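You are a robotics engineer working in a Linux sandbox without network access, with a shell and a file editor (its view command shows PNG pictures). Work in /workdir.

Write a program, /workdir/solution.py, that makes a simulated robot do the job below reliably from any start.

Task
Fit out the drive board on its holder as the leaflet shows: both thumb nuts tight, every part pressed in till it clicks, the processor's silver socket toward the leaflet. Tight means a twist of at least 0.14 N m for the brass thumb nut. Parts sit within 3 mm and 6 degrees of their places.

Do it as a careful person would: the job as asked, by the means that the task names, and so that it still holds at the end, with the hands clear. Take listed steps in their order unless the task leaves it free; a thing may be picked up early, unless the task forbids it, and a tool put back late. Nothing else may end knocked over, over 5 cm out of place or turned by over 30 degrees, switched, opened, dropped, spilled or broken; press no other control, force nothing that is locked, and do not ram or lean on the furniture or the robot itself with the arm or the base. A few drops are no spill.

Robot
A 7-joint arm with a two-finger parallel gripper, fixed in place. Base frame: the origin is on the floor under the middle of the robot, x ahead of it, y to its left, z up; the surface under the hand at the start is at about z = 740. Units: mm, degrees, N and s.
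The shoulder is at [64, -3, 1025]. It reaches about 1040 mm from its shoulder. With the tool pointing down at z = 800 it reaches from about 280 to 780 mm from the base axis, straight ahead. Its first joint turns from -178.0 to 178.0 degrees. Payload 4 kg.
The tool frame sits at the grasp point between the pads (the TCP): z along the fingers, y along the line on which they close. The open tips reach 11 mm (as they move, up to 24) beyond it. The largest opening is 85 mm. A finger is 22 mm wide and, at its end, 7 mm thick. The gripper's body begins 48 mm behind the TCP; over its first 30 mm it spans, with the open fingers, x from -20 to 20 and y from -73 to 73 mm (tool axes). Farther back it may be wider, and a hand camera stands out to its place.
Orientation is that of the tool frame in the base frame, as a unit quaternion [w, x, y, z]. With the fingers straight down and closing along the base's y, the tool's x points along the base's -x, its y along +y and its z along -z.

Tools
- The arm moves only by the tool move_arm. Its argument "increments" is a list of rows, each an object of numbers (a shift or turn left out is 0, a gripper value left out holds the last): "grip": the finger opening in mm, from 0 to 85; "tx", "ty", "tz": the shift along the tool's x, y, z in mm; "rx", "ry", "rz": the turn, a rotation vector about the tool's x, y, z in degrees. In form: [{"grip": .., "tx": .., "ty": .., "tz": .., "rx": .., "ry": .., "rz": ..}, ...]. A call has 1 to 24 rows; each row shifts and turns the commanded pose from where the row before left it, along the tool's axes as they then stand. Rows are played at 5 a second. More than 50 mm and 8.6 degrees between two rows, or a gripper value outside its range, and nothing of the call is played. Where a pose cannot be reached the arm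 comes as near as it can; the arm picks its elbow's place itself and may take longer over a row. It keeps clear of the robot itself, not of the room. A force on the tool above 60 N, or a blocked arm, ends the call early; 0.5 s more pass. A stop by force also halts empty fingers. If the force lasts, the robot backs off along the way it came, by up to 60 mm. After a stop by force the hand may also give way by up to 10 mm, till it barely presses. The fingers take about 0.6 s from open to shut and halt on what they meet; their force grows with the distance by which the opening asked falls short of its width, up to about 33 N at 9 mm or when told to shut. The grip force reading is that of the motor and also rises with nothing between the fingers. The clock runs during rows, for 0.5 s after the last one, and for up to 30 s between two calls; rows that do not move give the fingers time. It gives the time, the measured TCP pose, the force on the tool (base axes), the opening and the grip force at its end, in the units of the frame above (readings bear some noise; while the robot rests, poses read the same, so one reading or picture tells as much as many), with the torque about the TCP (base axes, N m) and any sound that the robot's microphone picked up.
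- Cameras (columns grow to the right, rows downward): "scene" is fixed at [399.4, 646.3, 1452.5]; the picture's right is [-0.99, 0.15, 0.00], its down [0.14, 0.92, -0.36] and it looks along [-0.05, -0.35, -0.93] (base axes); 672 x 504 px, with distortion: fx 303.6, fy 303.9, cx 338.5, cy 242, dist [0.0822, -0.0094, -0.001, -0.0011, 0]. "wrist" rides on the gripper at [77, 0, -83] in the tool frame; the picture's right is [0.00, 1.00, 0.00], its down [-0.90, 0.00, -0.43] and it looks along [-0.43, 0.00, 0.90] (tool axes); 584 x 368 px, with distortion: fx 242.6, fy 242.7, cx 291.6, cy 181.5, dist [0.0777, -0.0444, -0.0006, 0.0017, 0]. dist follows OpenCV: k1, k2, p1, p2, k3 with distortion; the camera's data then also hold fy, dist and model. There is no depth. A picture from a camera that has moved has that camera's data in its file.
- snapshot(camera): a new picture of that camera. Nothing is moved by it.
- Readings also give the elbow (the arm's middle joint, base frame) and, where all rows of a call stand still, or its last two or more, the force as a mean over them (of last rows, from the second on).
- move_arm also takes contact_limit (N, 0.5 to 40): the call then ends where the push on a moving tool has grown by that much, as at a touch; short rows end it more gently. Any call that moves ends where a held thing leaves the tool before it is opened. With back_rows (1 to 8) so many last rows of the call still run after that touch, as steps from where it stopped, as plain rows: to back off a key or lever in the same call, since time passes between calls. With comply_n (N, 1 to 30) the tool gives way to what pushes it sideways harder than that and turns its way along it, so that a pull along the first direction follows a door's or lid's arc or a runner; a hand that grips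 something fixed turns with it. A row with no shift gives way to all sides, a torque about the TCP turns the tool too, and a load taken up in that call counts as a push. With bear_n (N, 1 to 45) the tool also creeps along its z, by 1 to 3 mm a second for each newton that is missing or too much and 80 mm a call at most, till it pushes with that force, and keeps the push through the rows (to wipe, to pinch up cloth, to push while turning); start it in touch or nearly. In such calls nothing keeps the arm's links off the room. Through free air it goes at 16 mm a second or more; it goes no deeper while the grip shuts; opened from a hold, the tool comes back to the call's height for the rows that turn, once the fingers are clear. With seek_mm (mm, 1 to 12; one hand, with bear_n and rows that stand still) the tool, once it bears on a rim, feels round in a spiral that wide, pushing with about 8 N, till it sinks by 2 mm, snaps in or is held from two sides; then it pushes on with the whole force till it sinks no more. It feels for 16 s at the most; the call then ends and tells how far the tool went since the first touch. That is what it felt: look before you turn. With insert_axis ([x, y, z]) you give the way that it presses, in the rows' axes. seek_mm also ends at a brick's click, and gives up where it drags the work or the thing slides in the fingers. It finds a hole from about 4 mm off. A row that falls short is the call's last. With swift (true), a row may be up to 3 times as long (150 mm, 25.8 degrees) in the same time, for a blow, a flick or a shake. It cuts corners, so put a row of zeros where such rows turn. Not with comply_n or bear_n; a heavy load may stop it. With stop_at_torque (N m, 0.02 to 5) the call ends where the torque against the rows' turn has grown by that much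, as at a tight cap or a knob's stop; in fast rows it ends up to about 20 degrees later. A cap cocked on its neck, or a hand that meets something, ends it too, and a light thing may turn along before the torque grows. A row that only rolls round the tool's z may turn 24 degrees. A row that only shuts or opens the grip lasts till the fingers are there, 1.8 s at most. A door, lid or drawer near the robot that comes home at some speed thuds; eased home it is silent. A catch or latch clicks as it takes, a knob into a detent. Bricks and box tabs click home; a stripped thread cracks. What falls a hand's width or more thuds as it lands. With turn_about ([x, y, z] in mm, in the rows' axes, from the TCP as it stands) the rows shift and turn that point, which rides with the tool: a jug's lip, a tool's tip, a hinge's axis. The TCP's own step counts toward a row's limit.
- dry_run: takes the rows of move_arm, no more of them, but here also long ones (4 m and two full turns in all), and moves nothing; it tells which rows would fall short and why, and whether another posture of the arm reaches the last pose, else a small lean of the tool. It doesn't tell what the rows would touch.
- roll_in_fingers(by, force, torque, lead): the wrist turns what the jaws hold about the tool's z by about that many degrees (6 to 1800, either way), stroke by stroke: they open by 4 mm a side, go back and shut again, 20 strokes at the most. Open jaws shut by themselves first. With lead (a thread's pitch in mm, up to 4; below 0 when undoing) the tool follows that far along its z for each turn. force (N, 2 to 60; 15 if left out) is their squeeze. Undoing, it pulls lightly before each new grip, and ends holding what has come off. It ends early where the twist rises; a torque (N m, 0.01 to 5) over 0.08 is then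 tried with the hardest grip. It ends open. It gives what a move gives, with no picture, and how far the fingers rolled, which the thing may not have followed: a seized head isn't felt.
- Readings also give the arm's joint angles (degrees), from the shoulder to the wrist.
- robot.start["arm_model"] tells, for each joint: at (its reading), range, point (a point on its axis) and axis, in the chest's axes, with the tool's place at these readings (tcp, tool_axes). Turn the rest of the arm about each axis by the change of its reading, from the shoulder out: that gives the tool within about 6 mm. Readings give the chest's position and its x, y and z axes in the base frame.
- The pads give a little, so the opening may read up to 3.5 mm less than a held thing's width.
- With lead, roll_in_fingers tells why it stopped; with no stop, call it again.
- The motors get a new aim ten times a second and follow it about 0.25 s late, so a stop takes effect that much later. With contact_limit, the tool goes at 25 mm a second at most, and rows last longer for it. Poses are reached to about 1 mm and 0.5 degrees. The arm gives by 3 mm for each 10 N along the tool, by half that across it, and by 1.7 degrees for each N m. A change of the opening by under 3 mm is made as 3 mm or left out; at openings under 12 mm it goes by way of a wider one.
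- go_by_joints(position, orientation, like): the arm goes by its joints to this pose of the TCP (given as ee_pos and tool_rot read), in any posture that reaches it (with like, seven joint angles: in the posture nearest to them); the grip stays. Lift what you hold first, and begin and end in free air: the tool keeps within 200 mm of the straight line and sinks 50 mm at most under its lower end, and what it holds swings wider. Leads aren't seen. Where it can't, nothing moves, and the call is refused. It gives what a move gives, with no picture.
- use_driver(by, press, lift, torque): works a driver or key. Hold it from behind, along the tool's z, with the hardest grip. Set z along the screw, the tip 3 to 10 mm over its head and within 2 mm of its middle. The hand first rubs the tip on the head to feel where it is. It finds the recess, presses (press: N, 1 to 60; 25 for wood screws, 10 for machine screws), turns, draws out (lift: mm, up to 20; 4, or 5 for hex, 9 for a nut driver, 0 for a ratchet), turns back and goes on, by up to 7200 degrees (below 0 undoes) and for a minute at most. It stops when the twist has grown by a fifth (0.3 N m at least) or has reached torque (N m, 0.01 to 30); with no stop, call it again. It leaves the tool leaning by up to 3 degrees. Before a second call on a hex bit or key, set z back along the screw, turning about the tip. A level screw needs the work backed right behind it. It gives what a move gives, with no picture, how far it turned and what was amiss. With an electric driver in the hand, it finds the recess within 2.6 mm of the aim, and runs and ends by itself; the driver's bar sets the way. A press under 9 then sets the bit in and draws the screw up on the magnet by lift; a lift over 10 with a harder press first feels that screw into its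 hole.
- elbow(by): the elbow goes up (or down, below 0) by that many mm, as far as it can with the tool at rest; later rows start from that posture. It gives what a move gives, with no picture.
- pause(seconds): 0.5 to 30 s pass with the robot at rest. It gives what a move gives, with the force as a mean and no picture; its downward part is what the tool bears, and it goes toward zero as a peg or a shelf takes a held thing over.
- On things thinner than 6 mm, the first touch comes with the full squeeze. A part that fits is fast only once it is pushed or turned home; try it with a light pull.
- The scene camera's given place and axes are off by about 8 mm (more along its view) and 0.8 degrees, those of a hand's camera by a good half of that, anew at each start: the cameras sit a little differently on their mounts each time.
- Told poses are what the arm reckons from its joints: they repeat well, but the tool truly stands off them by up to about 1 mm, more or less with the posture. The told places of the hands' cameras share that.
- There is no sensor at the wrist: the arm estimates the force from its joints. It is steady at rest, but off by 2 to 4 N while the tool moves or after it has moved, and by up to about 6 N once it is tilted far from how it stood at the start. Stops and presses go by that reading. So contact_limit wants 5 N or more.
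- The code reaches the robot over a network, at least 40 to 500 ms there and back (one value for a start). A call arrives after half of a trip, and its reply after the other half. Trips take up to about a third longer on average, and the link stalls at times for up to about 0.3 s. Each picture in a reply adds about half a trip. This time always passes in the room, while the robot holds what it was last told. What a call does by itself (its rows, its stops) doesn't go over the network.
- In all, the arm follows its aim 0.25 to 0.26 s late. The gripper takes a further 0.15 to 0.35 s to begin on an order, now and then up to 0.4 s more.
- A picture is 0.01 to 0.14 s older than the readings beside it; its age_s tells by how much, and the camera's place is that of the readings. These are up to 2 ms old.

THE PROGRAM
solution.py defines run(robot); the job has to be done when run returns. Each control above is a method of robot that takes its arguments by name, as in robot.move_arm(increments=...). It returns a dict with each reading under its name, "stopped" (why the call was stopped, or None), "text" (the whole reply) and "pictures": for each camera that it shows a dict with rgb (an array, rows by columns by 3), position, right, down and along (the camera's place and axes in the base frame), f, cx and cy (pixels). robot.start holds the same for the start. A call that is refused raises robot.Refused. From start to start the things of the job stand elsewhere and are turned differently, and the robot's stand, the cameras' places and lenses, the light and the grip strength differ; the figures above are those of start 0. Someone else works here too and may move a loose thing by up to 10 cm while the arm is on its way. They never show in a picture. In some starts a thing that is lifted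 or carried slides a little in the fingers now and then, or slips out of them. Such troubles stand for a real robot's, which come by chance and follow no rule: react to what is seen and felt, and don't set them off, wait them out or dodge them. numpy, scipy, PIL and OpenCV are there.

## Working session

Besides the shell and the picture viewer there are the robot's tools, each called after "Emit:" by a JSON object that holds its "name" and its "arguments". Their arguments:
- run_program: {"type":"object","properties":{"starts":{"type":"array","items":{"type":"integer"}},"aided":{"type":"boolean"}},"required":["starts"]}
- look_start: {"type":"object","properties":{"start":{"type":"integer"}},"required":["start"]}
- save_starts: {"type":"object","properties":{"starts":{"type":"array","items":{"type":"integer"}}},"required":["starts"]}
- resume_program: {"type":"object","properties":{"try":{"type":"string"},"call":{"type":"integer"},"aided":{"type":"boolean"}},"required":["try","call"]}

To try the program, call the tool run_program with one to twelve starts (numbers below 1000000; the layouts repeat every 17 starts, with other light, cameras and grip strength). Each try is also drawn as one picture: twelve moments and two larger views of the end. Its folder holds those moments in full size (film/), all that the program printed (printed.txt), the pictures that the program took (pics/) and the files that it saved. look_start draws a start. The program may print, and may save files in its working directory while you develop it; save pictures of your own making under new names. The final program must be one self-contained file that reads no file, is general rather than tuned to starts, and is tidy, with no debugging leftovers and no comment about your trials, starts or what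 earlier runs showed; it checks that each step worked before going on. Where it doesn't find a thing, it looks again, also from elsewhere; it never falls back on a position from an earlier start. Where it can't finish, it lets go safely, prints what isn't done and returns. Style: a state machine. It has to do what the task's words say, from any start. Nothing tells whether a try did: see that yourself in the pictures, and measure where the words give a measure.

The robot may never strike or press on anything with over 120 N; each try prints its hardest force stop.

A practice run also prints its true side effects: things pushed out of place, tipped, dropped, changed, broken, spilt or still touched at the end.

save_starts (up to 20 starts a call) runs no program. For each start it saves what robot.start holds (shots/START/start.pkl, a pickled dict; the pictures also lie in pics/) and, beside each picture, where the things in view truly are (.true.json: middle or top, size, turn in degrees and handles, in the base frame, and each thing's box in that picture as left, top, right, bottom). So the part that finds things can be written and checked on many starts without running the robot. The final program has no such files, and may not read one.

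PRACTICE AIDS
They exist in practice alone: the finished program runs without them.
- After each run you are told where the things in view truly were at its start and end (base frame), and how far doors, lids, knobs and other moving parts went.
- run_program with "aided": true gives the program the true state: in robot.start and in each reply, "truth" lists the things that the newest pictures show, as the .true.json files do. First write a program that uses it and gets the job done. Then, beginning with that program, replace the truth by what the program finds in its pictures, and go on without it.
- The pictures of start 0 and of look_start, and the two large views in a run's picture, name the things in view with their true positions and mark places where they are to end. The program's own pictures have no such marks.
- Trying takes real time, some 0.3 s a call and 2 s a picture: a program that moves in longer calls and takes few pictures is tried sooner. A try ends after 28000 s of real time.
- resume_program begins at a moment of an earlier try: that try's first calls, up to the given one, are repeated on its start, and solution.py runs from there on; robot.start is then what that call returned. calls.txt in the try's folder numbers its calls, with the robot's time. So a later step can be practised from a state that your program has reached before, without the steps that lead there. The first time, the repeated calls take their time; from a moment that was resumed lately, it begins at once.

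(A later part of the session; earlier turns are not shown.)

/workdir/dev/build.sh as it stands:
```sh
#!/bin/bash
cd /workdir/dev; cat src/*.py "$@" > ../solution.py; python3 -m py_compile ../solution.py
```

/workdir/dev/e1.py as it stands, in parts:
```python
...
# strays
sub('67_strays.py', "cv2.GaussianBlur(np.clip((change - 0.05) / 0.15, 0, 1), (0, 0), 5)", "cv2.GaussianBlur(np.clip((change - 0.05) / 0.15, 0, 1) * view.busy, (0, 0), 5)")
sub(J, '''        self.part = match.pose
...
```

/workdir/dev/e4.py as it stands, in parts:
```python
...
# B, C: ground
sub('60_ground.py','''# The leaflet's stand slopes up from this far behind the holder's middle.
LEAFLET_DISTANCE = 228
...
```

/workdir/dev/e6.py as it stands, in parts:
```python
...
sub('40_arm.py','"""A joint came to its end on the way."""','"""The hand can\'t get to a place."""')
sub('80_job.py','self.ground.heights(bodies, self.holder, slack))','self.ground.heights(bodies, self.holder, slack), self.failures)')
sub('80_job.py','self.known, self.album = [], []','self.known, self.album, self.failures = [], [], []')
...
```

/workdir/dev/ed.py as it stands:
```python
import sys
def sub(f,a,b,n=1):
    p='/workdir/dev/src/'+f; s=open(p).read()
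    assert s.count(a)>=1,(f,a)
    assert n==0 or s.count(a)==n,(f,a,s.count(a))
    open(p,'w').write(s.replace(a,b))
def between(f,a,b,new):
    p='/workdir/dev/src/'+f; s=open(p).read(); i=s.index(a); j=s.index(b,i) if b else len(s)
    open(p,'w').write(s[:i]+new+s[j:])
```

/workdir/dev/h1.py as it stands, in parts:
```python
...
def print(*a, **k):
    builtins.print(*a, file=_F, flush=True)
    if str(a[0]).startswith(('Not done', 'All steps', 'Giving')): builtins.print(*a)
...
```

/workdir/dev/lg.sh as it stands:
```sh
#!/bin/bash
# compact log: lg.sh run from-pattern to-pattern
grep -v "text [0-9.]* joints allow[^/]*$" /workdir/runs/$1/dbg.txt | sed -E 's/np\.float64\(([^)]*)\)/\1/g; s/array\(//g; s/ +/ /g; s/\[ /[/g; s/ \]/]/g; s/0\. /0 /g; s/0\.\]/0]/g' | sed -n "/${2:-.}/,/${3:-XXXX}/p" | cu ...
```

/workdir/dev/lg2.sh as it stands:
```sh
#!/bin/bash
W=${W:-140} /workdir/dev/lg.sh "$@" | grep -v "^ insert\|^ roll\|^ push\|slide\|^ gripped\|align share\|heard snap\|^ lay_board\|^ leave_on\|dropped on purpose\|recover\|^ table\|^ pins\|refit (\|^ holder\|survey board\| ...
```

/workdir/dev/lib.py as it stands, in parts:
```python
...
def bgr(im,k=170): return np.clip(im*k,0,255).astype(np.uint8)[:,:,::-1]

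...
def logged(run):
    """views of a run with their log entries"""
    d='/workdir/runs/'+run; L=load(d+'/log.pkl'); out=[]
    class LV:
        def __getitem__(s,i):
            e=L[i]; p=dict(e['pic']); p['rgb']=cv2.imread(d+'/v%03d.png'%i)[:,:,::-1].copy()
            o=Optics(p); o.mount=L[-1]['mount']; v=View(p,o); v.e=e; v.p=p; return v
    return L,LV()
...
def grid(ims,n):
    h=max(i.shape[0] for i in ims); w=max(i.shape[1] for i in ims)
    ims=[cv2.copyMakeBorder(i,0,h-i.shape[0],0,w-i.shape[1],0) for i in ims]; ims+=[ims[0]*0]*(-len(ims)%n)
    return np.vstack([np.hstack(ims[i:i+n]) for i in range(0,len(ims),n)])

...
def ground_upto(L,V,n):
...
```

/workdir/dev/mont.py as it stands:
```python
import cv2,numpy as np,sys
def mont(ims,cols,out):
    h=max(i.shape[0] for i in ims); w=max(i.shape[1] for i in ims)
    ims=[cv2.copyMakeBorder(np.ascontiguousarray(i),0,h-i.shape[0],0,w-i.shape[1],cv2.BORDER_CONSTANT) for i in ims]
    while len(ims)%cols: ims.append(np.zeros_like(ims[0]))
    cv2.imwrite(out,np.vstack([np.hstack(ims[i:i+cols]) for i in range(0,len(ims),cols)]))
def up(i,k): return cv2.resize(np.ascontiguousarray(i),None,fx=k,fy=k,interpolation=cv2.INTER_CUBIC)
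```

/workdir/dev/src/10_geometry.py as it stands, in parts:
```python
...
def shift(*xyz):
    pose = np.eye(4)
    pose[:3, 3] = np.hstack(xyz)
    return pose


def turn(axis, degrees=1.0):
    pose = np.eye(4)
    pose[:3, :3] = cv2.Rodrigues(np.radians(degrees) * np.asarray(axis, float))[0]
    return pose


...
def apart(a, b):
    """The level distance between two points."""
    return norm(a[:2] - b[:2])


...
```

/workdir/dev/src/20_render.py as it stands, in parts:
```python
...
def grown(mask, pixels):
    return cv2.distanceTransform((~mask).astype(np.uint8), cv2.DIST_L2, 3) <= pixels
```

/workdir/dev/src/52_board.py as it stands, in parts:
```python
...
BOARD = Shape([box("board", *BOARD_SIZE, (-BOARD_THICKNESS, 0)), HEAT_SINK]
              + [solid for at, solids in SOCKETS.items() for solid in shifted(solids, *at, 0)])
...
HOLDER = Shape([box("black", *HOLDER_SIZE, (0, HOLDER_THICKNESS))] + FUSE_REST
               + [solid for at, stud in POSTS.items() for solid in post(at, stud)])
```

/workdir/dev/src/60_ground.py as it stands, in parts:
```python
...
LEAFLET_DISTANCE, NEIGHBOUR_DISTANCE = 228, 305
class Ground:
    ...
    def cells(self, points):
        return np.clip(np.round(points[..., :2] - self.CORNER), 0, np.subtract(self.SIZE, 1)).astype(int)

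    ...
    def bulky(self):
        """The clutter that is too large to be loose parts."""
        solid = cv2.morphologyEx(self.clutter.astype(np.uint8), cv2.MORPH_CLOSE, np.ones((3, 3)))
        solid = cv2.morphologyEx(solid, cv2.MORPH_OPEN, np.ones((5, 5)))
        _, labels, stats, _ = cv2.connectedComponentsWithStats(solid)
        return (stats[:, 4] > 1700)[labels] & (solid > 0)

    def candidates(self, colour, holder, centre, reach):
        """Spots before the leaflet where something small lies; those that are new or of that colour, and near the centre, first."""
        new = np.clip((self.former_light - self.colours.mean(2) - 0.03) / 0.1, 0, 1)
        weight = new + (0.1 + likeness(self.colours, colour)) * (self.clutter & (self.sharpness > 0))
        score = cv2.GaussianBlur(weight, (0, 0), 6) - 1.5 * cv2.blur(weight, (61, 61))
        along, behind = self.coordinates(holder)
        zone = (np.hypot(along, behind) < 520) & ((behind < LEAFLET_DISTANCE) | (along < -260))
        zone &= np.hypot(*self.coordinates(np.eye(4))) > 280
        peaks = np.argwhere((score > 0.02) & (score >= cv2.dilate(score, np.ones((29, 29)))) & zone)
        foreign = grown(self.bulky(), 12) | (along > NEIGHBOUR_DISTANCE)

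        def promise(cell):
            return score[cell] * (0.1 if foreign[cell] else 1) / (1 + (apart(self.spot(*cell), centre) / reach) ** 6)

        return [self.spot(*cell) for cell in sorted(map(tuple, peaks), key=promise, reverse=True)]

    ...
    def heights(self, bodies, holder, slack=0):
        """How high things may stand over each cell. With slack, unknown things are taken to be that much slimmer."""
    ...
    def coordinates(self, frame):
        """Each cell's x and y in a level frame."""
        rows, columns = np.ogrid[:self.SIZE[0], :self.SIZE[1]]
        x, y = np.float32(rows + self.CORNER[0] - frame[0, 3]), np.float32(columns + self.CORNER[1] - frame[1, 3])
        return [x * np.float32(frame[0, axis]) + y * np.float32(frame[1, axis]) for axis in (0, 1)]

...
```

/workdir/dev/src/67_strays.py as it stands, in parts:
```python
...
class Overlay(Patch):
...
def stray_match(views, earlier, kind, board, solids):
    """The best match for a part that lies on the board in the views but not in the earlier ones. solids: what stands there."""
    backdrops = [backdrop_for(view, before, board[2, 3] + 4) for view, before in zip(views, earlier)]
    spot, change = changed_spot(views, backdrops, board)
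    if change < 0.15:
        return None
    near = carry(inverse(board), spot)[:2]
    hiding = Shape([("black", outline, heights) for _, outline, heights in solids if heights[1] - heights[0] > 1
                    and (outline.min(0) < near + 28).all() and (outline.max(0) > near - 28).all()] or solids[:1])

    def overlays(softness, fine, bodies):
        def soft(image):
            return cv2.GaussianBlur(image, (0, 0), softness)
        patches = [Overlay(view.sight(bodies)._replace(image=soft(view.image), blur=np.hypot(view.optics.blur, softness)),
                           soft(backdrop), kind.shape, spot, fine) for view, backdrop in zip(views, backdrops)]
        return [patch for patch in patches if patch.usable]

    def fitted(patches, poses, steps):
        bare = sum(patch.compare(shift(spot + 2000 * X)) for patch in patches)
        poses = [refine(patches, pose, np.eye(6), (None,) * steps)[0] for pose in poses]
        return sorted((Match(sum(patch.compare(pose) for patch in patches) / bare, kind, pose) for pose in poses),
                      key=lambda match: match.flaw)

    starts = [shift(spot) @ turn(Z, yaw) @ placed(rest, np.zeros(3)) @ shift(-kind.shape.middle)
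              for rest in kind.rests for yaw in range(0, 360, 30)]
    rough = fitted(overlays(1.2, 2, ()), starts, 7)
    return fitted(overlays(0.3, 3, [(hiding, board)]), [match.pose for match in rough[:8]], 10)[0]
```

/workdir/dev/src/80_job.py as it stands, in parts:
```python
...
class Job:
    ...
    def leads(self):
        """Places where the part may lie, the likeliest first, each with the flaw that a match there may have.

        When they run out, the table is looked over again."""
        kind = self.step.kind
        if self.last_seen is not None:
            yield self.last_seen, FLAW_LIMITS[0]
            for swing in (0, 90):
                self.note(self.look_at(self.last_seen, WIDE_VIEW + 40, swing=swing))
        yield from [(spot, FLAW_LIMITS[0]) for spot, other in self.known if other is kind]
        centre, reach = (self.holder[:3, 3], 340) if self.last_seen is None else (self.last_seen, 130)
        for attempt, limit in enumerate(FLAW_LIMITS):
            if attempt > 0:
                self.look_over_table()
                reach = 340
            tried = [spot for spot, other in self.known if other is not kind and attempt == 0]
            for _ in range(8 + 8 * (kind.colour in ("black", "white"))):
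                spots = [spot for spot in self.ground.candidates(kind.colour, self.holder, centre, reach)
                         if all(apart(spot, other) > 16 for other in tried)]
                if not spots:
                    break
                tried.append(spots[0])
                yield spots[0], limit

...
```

```bash
cd /workdir/dev; cat > t37.py <<'E'
from lib import *
L,V=logged('048_start51')
n=97
print(L[n]['holder'][:3,3],[ (i,L[i]['name']) for i in range(90,100)])
g=ground_upto(L,V,n); H=L[n]['holder']
for t in L[94]['truth']+L[96]['truth']: print(t['name'],t['centre'],t.get('size'))
h=g.heights([(HOLDER,H),(BOARD,L[n]['board'])],H)
r,c=g.cells(np.array([566,-117.]))
im=np.hstack([bgr(g.colours[r-150:r+150,c-150:c+150]),cv2.cvtColor(np.clip((h[r-150:r+150,c-150:c+150]-740)*1.6,0,255).astype(np.uint8),cv2.COLOR_GRAY2BGR)])
cv2.imwrite('/tmp/a.png',grid([im,cv2.imread('/workdir/runs/048_start51/v094.png')],1))
E
python3 t37.py
```

```text
[570.68 195.96 740.13] [(90, 'plan'), (91, 'pick'), (92, 'examine'), (93, 'leads'), (94, 'leads'), (95, 'examine'), (96, 'examine'), (97, 'look_aslant'), (98, 'plan'), (99, 'look_over_board')]
green drive board [569.0, 195.0, 772.0] [170.0, 120.0, 28.0]
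brass thumb nut [519.0, 271.0, 771.0] [21.0, 21.0, 14.0]
brass thumb nut [621.0, 119.0, 771.0] [21.0, 21.0, 14.0]
blue processor module [572.0, 260.0, 769.0] [18.0, 44.0, 14.0]
red motor driver [566.0, -117.0, 747.0] [16.0, 21.0, 22.0]
purple motor driver [343.0, 4.0, 747.0] [16.0, 21.0, 22.0]
white motor driver [767.0, -50.0, 747.0] [16.0, 21.0, 22.0]
orange relay [435.0, 178.0, 748.0] [16.0, 19.0, 22.0]
round buzzer [645.0, 256.0, 749.0] [17.0, 17.0, 18.0]
yellow fuse [604.0, 44.0, 742.0] [5.0, 19.0, 19.0]
green terminal block [579.0, 333.0, 746.0] [21.0, 12.0, 22.0]
green terminal block [521.0, 21.0, 746.0] [21.0, 12.0, 22.0]
grey speed knob [639.0, -82.0, 748.0] [19.0, 19.0, 16.0]
small gripper [515.0, -155.0, 801.0] [22.0, 57.0, 119.0]
wooden gripper stand [515.0, -155.0, 786.0] [60.0, 40.0, 93.0]
servo controller [605.0, -155.0, 751.0] [60.0, 46.0, 23.0]
green drive board [569.0, 195.0, 772.0] [170.0, 120.0, 28.0]
brass thumb nut [519.0, 271.0, 771.0] [21.0, 21.0, 14.0]
brass thumb nut [621.0, 119.0, 771.0] [21.0, 21.0, 14.0]
blue processor module [572.0, 260.0, 769.0] [18.0, 44.0, 14.0]
red motor driver [566.0, -117.0, 747.0] [16.0, 21.0, 22.0]
purple motor driver [343.0, 4.0, 747.0] [16.0, 21.0, 22.0]
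white motor driver [767.0, -50.0, 747.0] [16.0, 21.0, 22.0]
orange relay [435.0, 178.0, 748.0] [16.0, 19.0, 22.0]
round buzzer [645.0, 256.0, 749.0] [17.0, 17.0, 18.0]
yellow fuse [604.0, 44.0, 742.0] [5.0, 19.0, 19.0]
green terminal block [579.0, 333.0, 746.0] [21.0, 12.0, 22.0]
green terminal block [521.0, 21.0, 746.0] [21.0, 12.0, 22.0]
grey speed knob [639.0, -82.0, 748.0] [19.0, 19.0, 16.0]
small gripper [515.0, -155.0, 801.0] [22.0, 57.0, 119.0]
servo controller [605.0, -155.0, 751.0] [60.0, 46.0, 23.0]
wooden gripper stand [515.0, -155.0, 786.0] [60.0, 40.0, 93.0]
```

View /tmp/a.png

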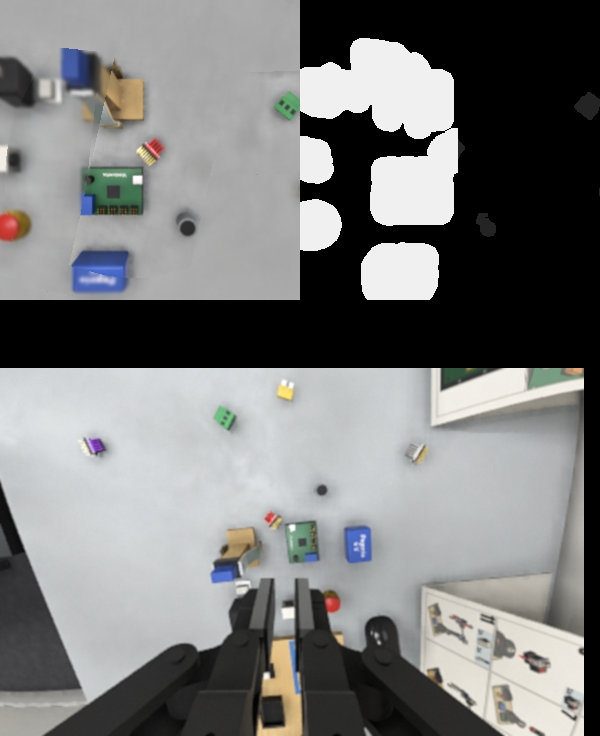

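```bash
cd /workdir/dev; W=170 ./lg2.sh 048_start54 "Fitted: board" "Fitted: processor" | grep -v POSTURE | head -40;  W=170 ./lg2.sh 048_start67 "Fitted: board" "Fitted: processor" | grep -v POSTURE | head -30; cat s0.log
```

```text
Fitted: board
 v28 want thumb nut at [760.61 -37.49]: ('red driver', 0.39, 'up', [-0.97, 0 , -0.22]))
 v29 want thumb nut at [771.83 132.33]: ('fuse', 0.5, 'up', [-1., 0., 0]))
 v30 want thumb nut at [579.01 -71.41]: ('white driver', 0.49, 'up', [-0.97, 0 , -0.22]))
 v31 want thumb nut at [829.03 -59.52]: ('thumb nut', 0.14, 'up', [0., 0., 1.]))
[208] plan first thumb nut: put c3 w20.7 lean -10>-10 from [829.01 -59.25] to [740 -100]
 v34 want thumb nut at [739.99 -99.63]: ('thumb nut', 0.13, 'up', [0., 0., 1.]))
[232] plan first thumb nut: FIT c-4 w21 lean -0>-0 from [740.07 -99.49] to [618.09 173.58]
DROP first thumb nut [728.39 -27.02 823.22]
 v37 stray (1.25, [5.21, 11.03, 16.61]), 'tilt', 32, 'err [170.23 -64.54 29.45] yaw -115.0 tilt 0') 10s
 v43 want thumb nut at [785.27 -31.12]: ('red driver', 0.47, 'up', [-0.97, 0 , -0.22]))
 v47 want thumb nut at [651.35 -108.]: ('relay', 0.22, 'up', [-1., 0., 0]))
 v48 want thumb nut at [893.1 -28.38]: ('terminal block', 1.27, 'up', [0., -1., 0]))
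 v63 want thumb nut at [509.97 159.22]: ('thumb nut', 0.15, 'up', [0., 0., 1.]))
 second [0.14, 0.39] [0 0 1.] err [-0.06 2.39 0.03] yaw -115.0 tilt 0
[378] plan first thumb nut: FIT c-3 w21 lean -0>-0 from [509.94 159.39] to [618.09 173.58]
Fitted: first thumb nut
 v71 want thumb nut at [755.6 228.97]: ('purple driver', 0.44, 'up', [-0.97, 0 , -0.22]))
 v88 want thumb nut at [785.44 -31.41]: ('red driver', 0.39, 'up', [-0.97, 0 , -0.22]))
 v89 want thumb nut at [578.85 -71.53]: ('white driver', 0.51, 'up', [-0.97, 0 , -0.22]))
 v90 want thumb nut at [755.7 229.06]: ('purple driver', 0.44, 'up', [-0.97, 0 , -0.22]))
 v93 want thumb nut at [771.72 133.18]: ('fuse', 0.53, 'up', [-1., 0., 0]))
 v108 want thumb nut at [771.53 132.9]: ('fuse', 0.49, 'up', [-1., 0., 0]))
 v109 want thumb nut at [785.54 -31.24]: ('red driver', 0.45, 'up', [-0.97, 0 , -0.22]))
 v112 want thumb nut at [894.09 38.35]: ('processor', 0.99, 'up', [0., 0., 1.]))
Giving up: the second thumb nut is not to be seen
Fitted: second thumb nut
 v119 want processor at [504.67 24.54]: ('processor', 0.43, 'up', [0., 0., 1.]))
[667] plan processor: FIT c1 w17.8 lean -0>0 from [504.41 24.39] to [670.89 163.82]
DROP processor [577.45 89.26 808.74]
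 v122 stray (0.62, [10.08, -90.25, -12.97]), 'tilt', 3, 'err [-0.17 2.5 -0.2] yaw -91.0 tilt 0') 7s
 v125 want processor at [578.75 86.96]: ('processor', 0.44, 'up', [0., 0., 1.]))
 second [0.32, 0.78] [0 0 1.] err [-0.17 3.18 0] yaw -91.0 tilt 0
[724] plan processor: FIT c0 w17.8 lean -0>0 from [578.11 88.19] to [670.89 163.82]
Fitted: processor
Fitted: board
 v28 want thumb nut at [466.22 193.06]: ('thumb nut', 0.16, 'up', [0., 0., 1.]))
[176] plan first thumb nut: FIT c-3 w21 lean -0>-0 from [466.17 193.25] to [567.19 221.17]
DROP first thumb nut [466. 193.45 801.15]
 v31 stray (1.09, [13.24, -4.05, 18.31]), 'tilt', 67, 'err [142.09 -56.1 28.14] yaw -106.0 tilt 47') 10s
 v34 want thumb nut at [472.45 187.54]: ('thumb nut', 0.09, 'up', [-0.77, 0 , 0.64]))
 second [0.15, 0.29] [-0.77 0 0.64] err [-1.05 0.6 -0.95] yaw -106.0 tilt 47
[245] plan first thumb nut: put c0 w20.7 lean 25>-25 from [467.12 192.37] to [480 200]
 v38 want thumb nut at [479.87 200.05]: ('thumb nut', 0.14, 'up', [0., 0., 1.]))
[273] plan first thumb nut: FIT c-3 w21 lean -0>-0 from [479.85 200.17] to [567.19 221.17]
Fitted: first thumb nut
 v46 want thumb nut at [511.28 -1.55]: ('thumb nut', 0.26, 'up', [0., 0., 1.]))
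[355] plan second thumb nut: FIT c-3 w21 lean -0>-0 from [511.53 -1.5] to [669.15 69.37]
DROP second thumb nut [538.14 1.47 799.87]
 v49 stray (0.65, [116.82, -70.19, -15.45]), 'tilt', 74, 'err [-20.99 -192.58 -26.38] yaw -97.0 tilt 0') 7s
 v52 want thumb nut at [547.82 27.28]: ('red driver', 0.32, 'up', [-0.97, 0 , -0.22]))
 v56 want thumb nut at [547.13 26.79]: ('red driver', 0.2, 'up', [-0.97, 0 , -0.22]))
 v57 want thumb nut at [666.7 -1.92]: ('purple driver', 0.38, 'up', [-0.97, 0 , -0.22]))
 v60 want thumb nut at [592.96 -23.87]: ('knob', 0.09, 'up', [0., 0., 1.]))
 v75 want thumb nut at [547.78 27.33]: ('red driver', 0.32, 'up', [-0.97, 0 , -0.22]))
 v76 want thumb nut at [753.26 220.66]: ('fuse', 0.18, 'up', [-1., 0., 0]))
 v77 want thumb nut at [666.62 -1.84]: ('purple driver', 0.37, 'up', [-0.97, 0 , -0.22]))
 v81 want thumb nut at [667.64 -89.74]: ('relay', 0.21, 'up', [-1., 0., 0]))
 v92 want thumb nut at [752.91 220.81]: ('thumb nut', 0.29, 'up', [-0.77, 0 , 0.64]))
 second [0.59, 0.62] [0 0 1.] err [184.38 -3.58 -23.97] yaw -97.0 tilt 0
[600] plan second thumb nut: put c-1 w20.7 lean -10>-10 from [753.38 217.42] to [720 200]
 v96 want thumb nut at [717.46 201.12]: ('fuse', 0.19, 'up', [-1., 0., 0]))
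 v99 want thumb nut at [834.4 221.16]: ('white driver', 1.9, 'up', [-0.97, 0 , -0.22]))
 v119 want thumb nut at [717.42 201.26]: ('fuse', 0.2, 'up', [-1., 0., 0]))
 v120 want thumb nut at [547.63 27.15]: ('red driver', 0.31, 'up', [-0.97, 0 , -0.22]))
297 100
```

```bash
cd /workdir/dev; python3 - <<'E'
from ed import *
sub('60_ground.py','''        zone &= np.hypot(*self.coordinates(np.eye(4))) > 280
        peaks = np.argwhere((score > 0.02) & (score >= cv2.dilate(score, np.ones((29, 29)))) & zone)
        foreign = grown(self.bulky(), 12) | (along > NEIGHBOUR_DISTANCE)
''','''        from_robot = np.hypot(*self.coordinates(np.eye(4)))
        peaks = np.argwhere((score > 0.02) & (score >= cv2.dilate(score, np.ones((29, 29)))) & zone & (from_robot > 240))
        foreign = grown(self.bulky(), 12) | (along > NEIGHBOUR_DISTANCE) | (from_robot < 280)
''')
sub('80_job.py','for _ in range(8 + 8 * (kind.colour in ("black", "white"))):','for _ in range(8 + 8 * (kind.colour in ("black", "white")) + 6 * attempt):')
E
cat > t38.py <<'E'
from lib import *
for run,n,pos in (('048_start54',87,(778,-228)),('048_start54',107,(778,-228)),('048_start67',74,(267,78)),('048_start67',91,(267,78))):
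    L,V=logged(run); g=ground_upto(L,V,n); H=L[n]['holder']
    C=g.candidates('brass',H,H[:3,3],340)
    print(run,L[n]['name'],len(C),[i for i,c in enumerate(C) if apart(c,np.array([*pos,740]))<20])
    r,c=g.cells(np.array(pos,float)); cv2.imwrite(f'/tmp/{run}_{n}.png',bgr(g.colours[max(0,r-150):r+150,c-150:c+150]))
cv2.imwrite('/tmp/a.png',grid([cv2.imread(f) for f in ('/tmp/048_start54_87.png','/tmp/048_start67_74.png')],2))
E
python3 t38.py
```

```text
048_start54 look_over_table 30 [11]
048_start54 look_over_table 28 [12]
048_start67 look_over_table 28 [13]
048_start67 look_over_table 28 [10]
```

View /tmp/a.png

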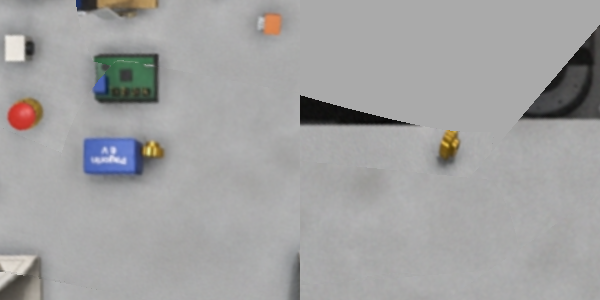

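```bash
cd /workdir/dev; python3 - <<'E'
from ed import *
sub('67_strays.py','''    return fitted(overlays(0.3, 3, [(hiding, board)]), [match.pose for match in rough[:8]], 10)[0]
''','''    patches = overlays(0.3, 3, [(hiding, board)])
    best = fitted(patches, [match.pose for match in rough[:8]], 10)[0]
    if best.flaw > 1:
        return best
    centred = best.pose @ shift(kind.shape.middle)
    variants = [centred @ turn(Z, 180)] + [centred @ shift(side * axis) for axis in np.eye(3) for side in (-7, 7)]
    return fitted(patches, [best.pose] + [pose @ shift(-kind.shape.middle) for pose in variants], 10)[0]
''')
E
sleep 420; cat s0.log; ls s0.pkl
```

```text
297 100ls: cannot access 's0.pkl': No such file or directory
```

```bash
cd /workdir/dev; ./build.sh h1.py; while [ ! -f s0.pkl ]; do sleep 5; done; nohup python3 t36.py s1.pkl > s1.log 2>&1 & sleep 1
```

```text
Still running in the background as job /tmp/bash_jobs.1000/9f7d403ca1ba (pid 11493).
```

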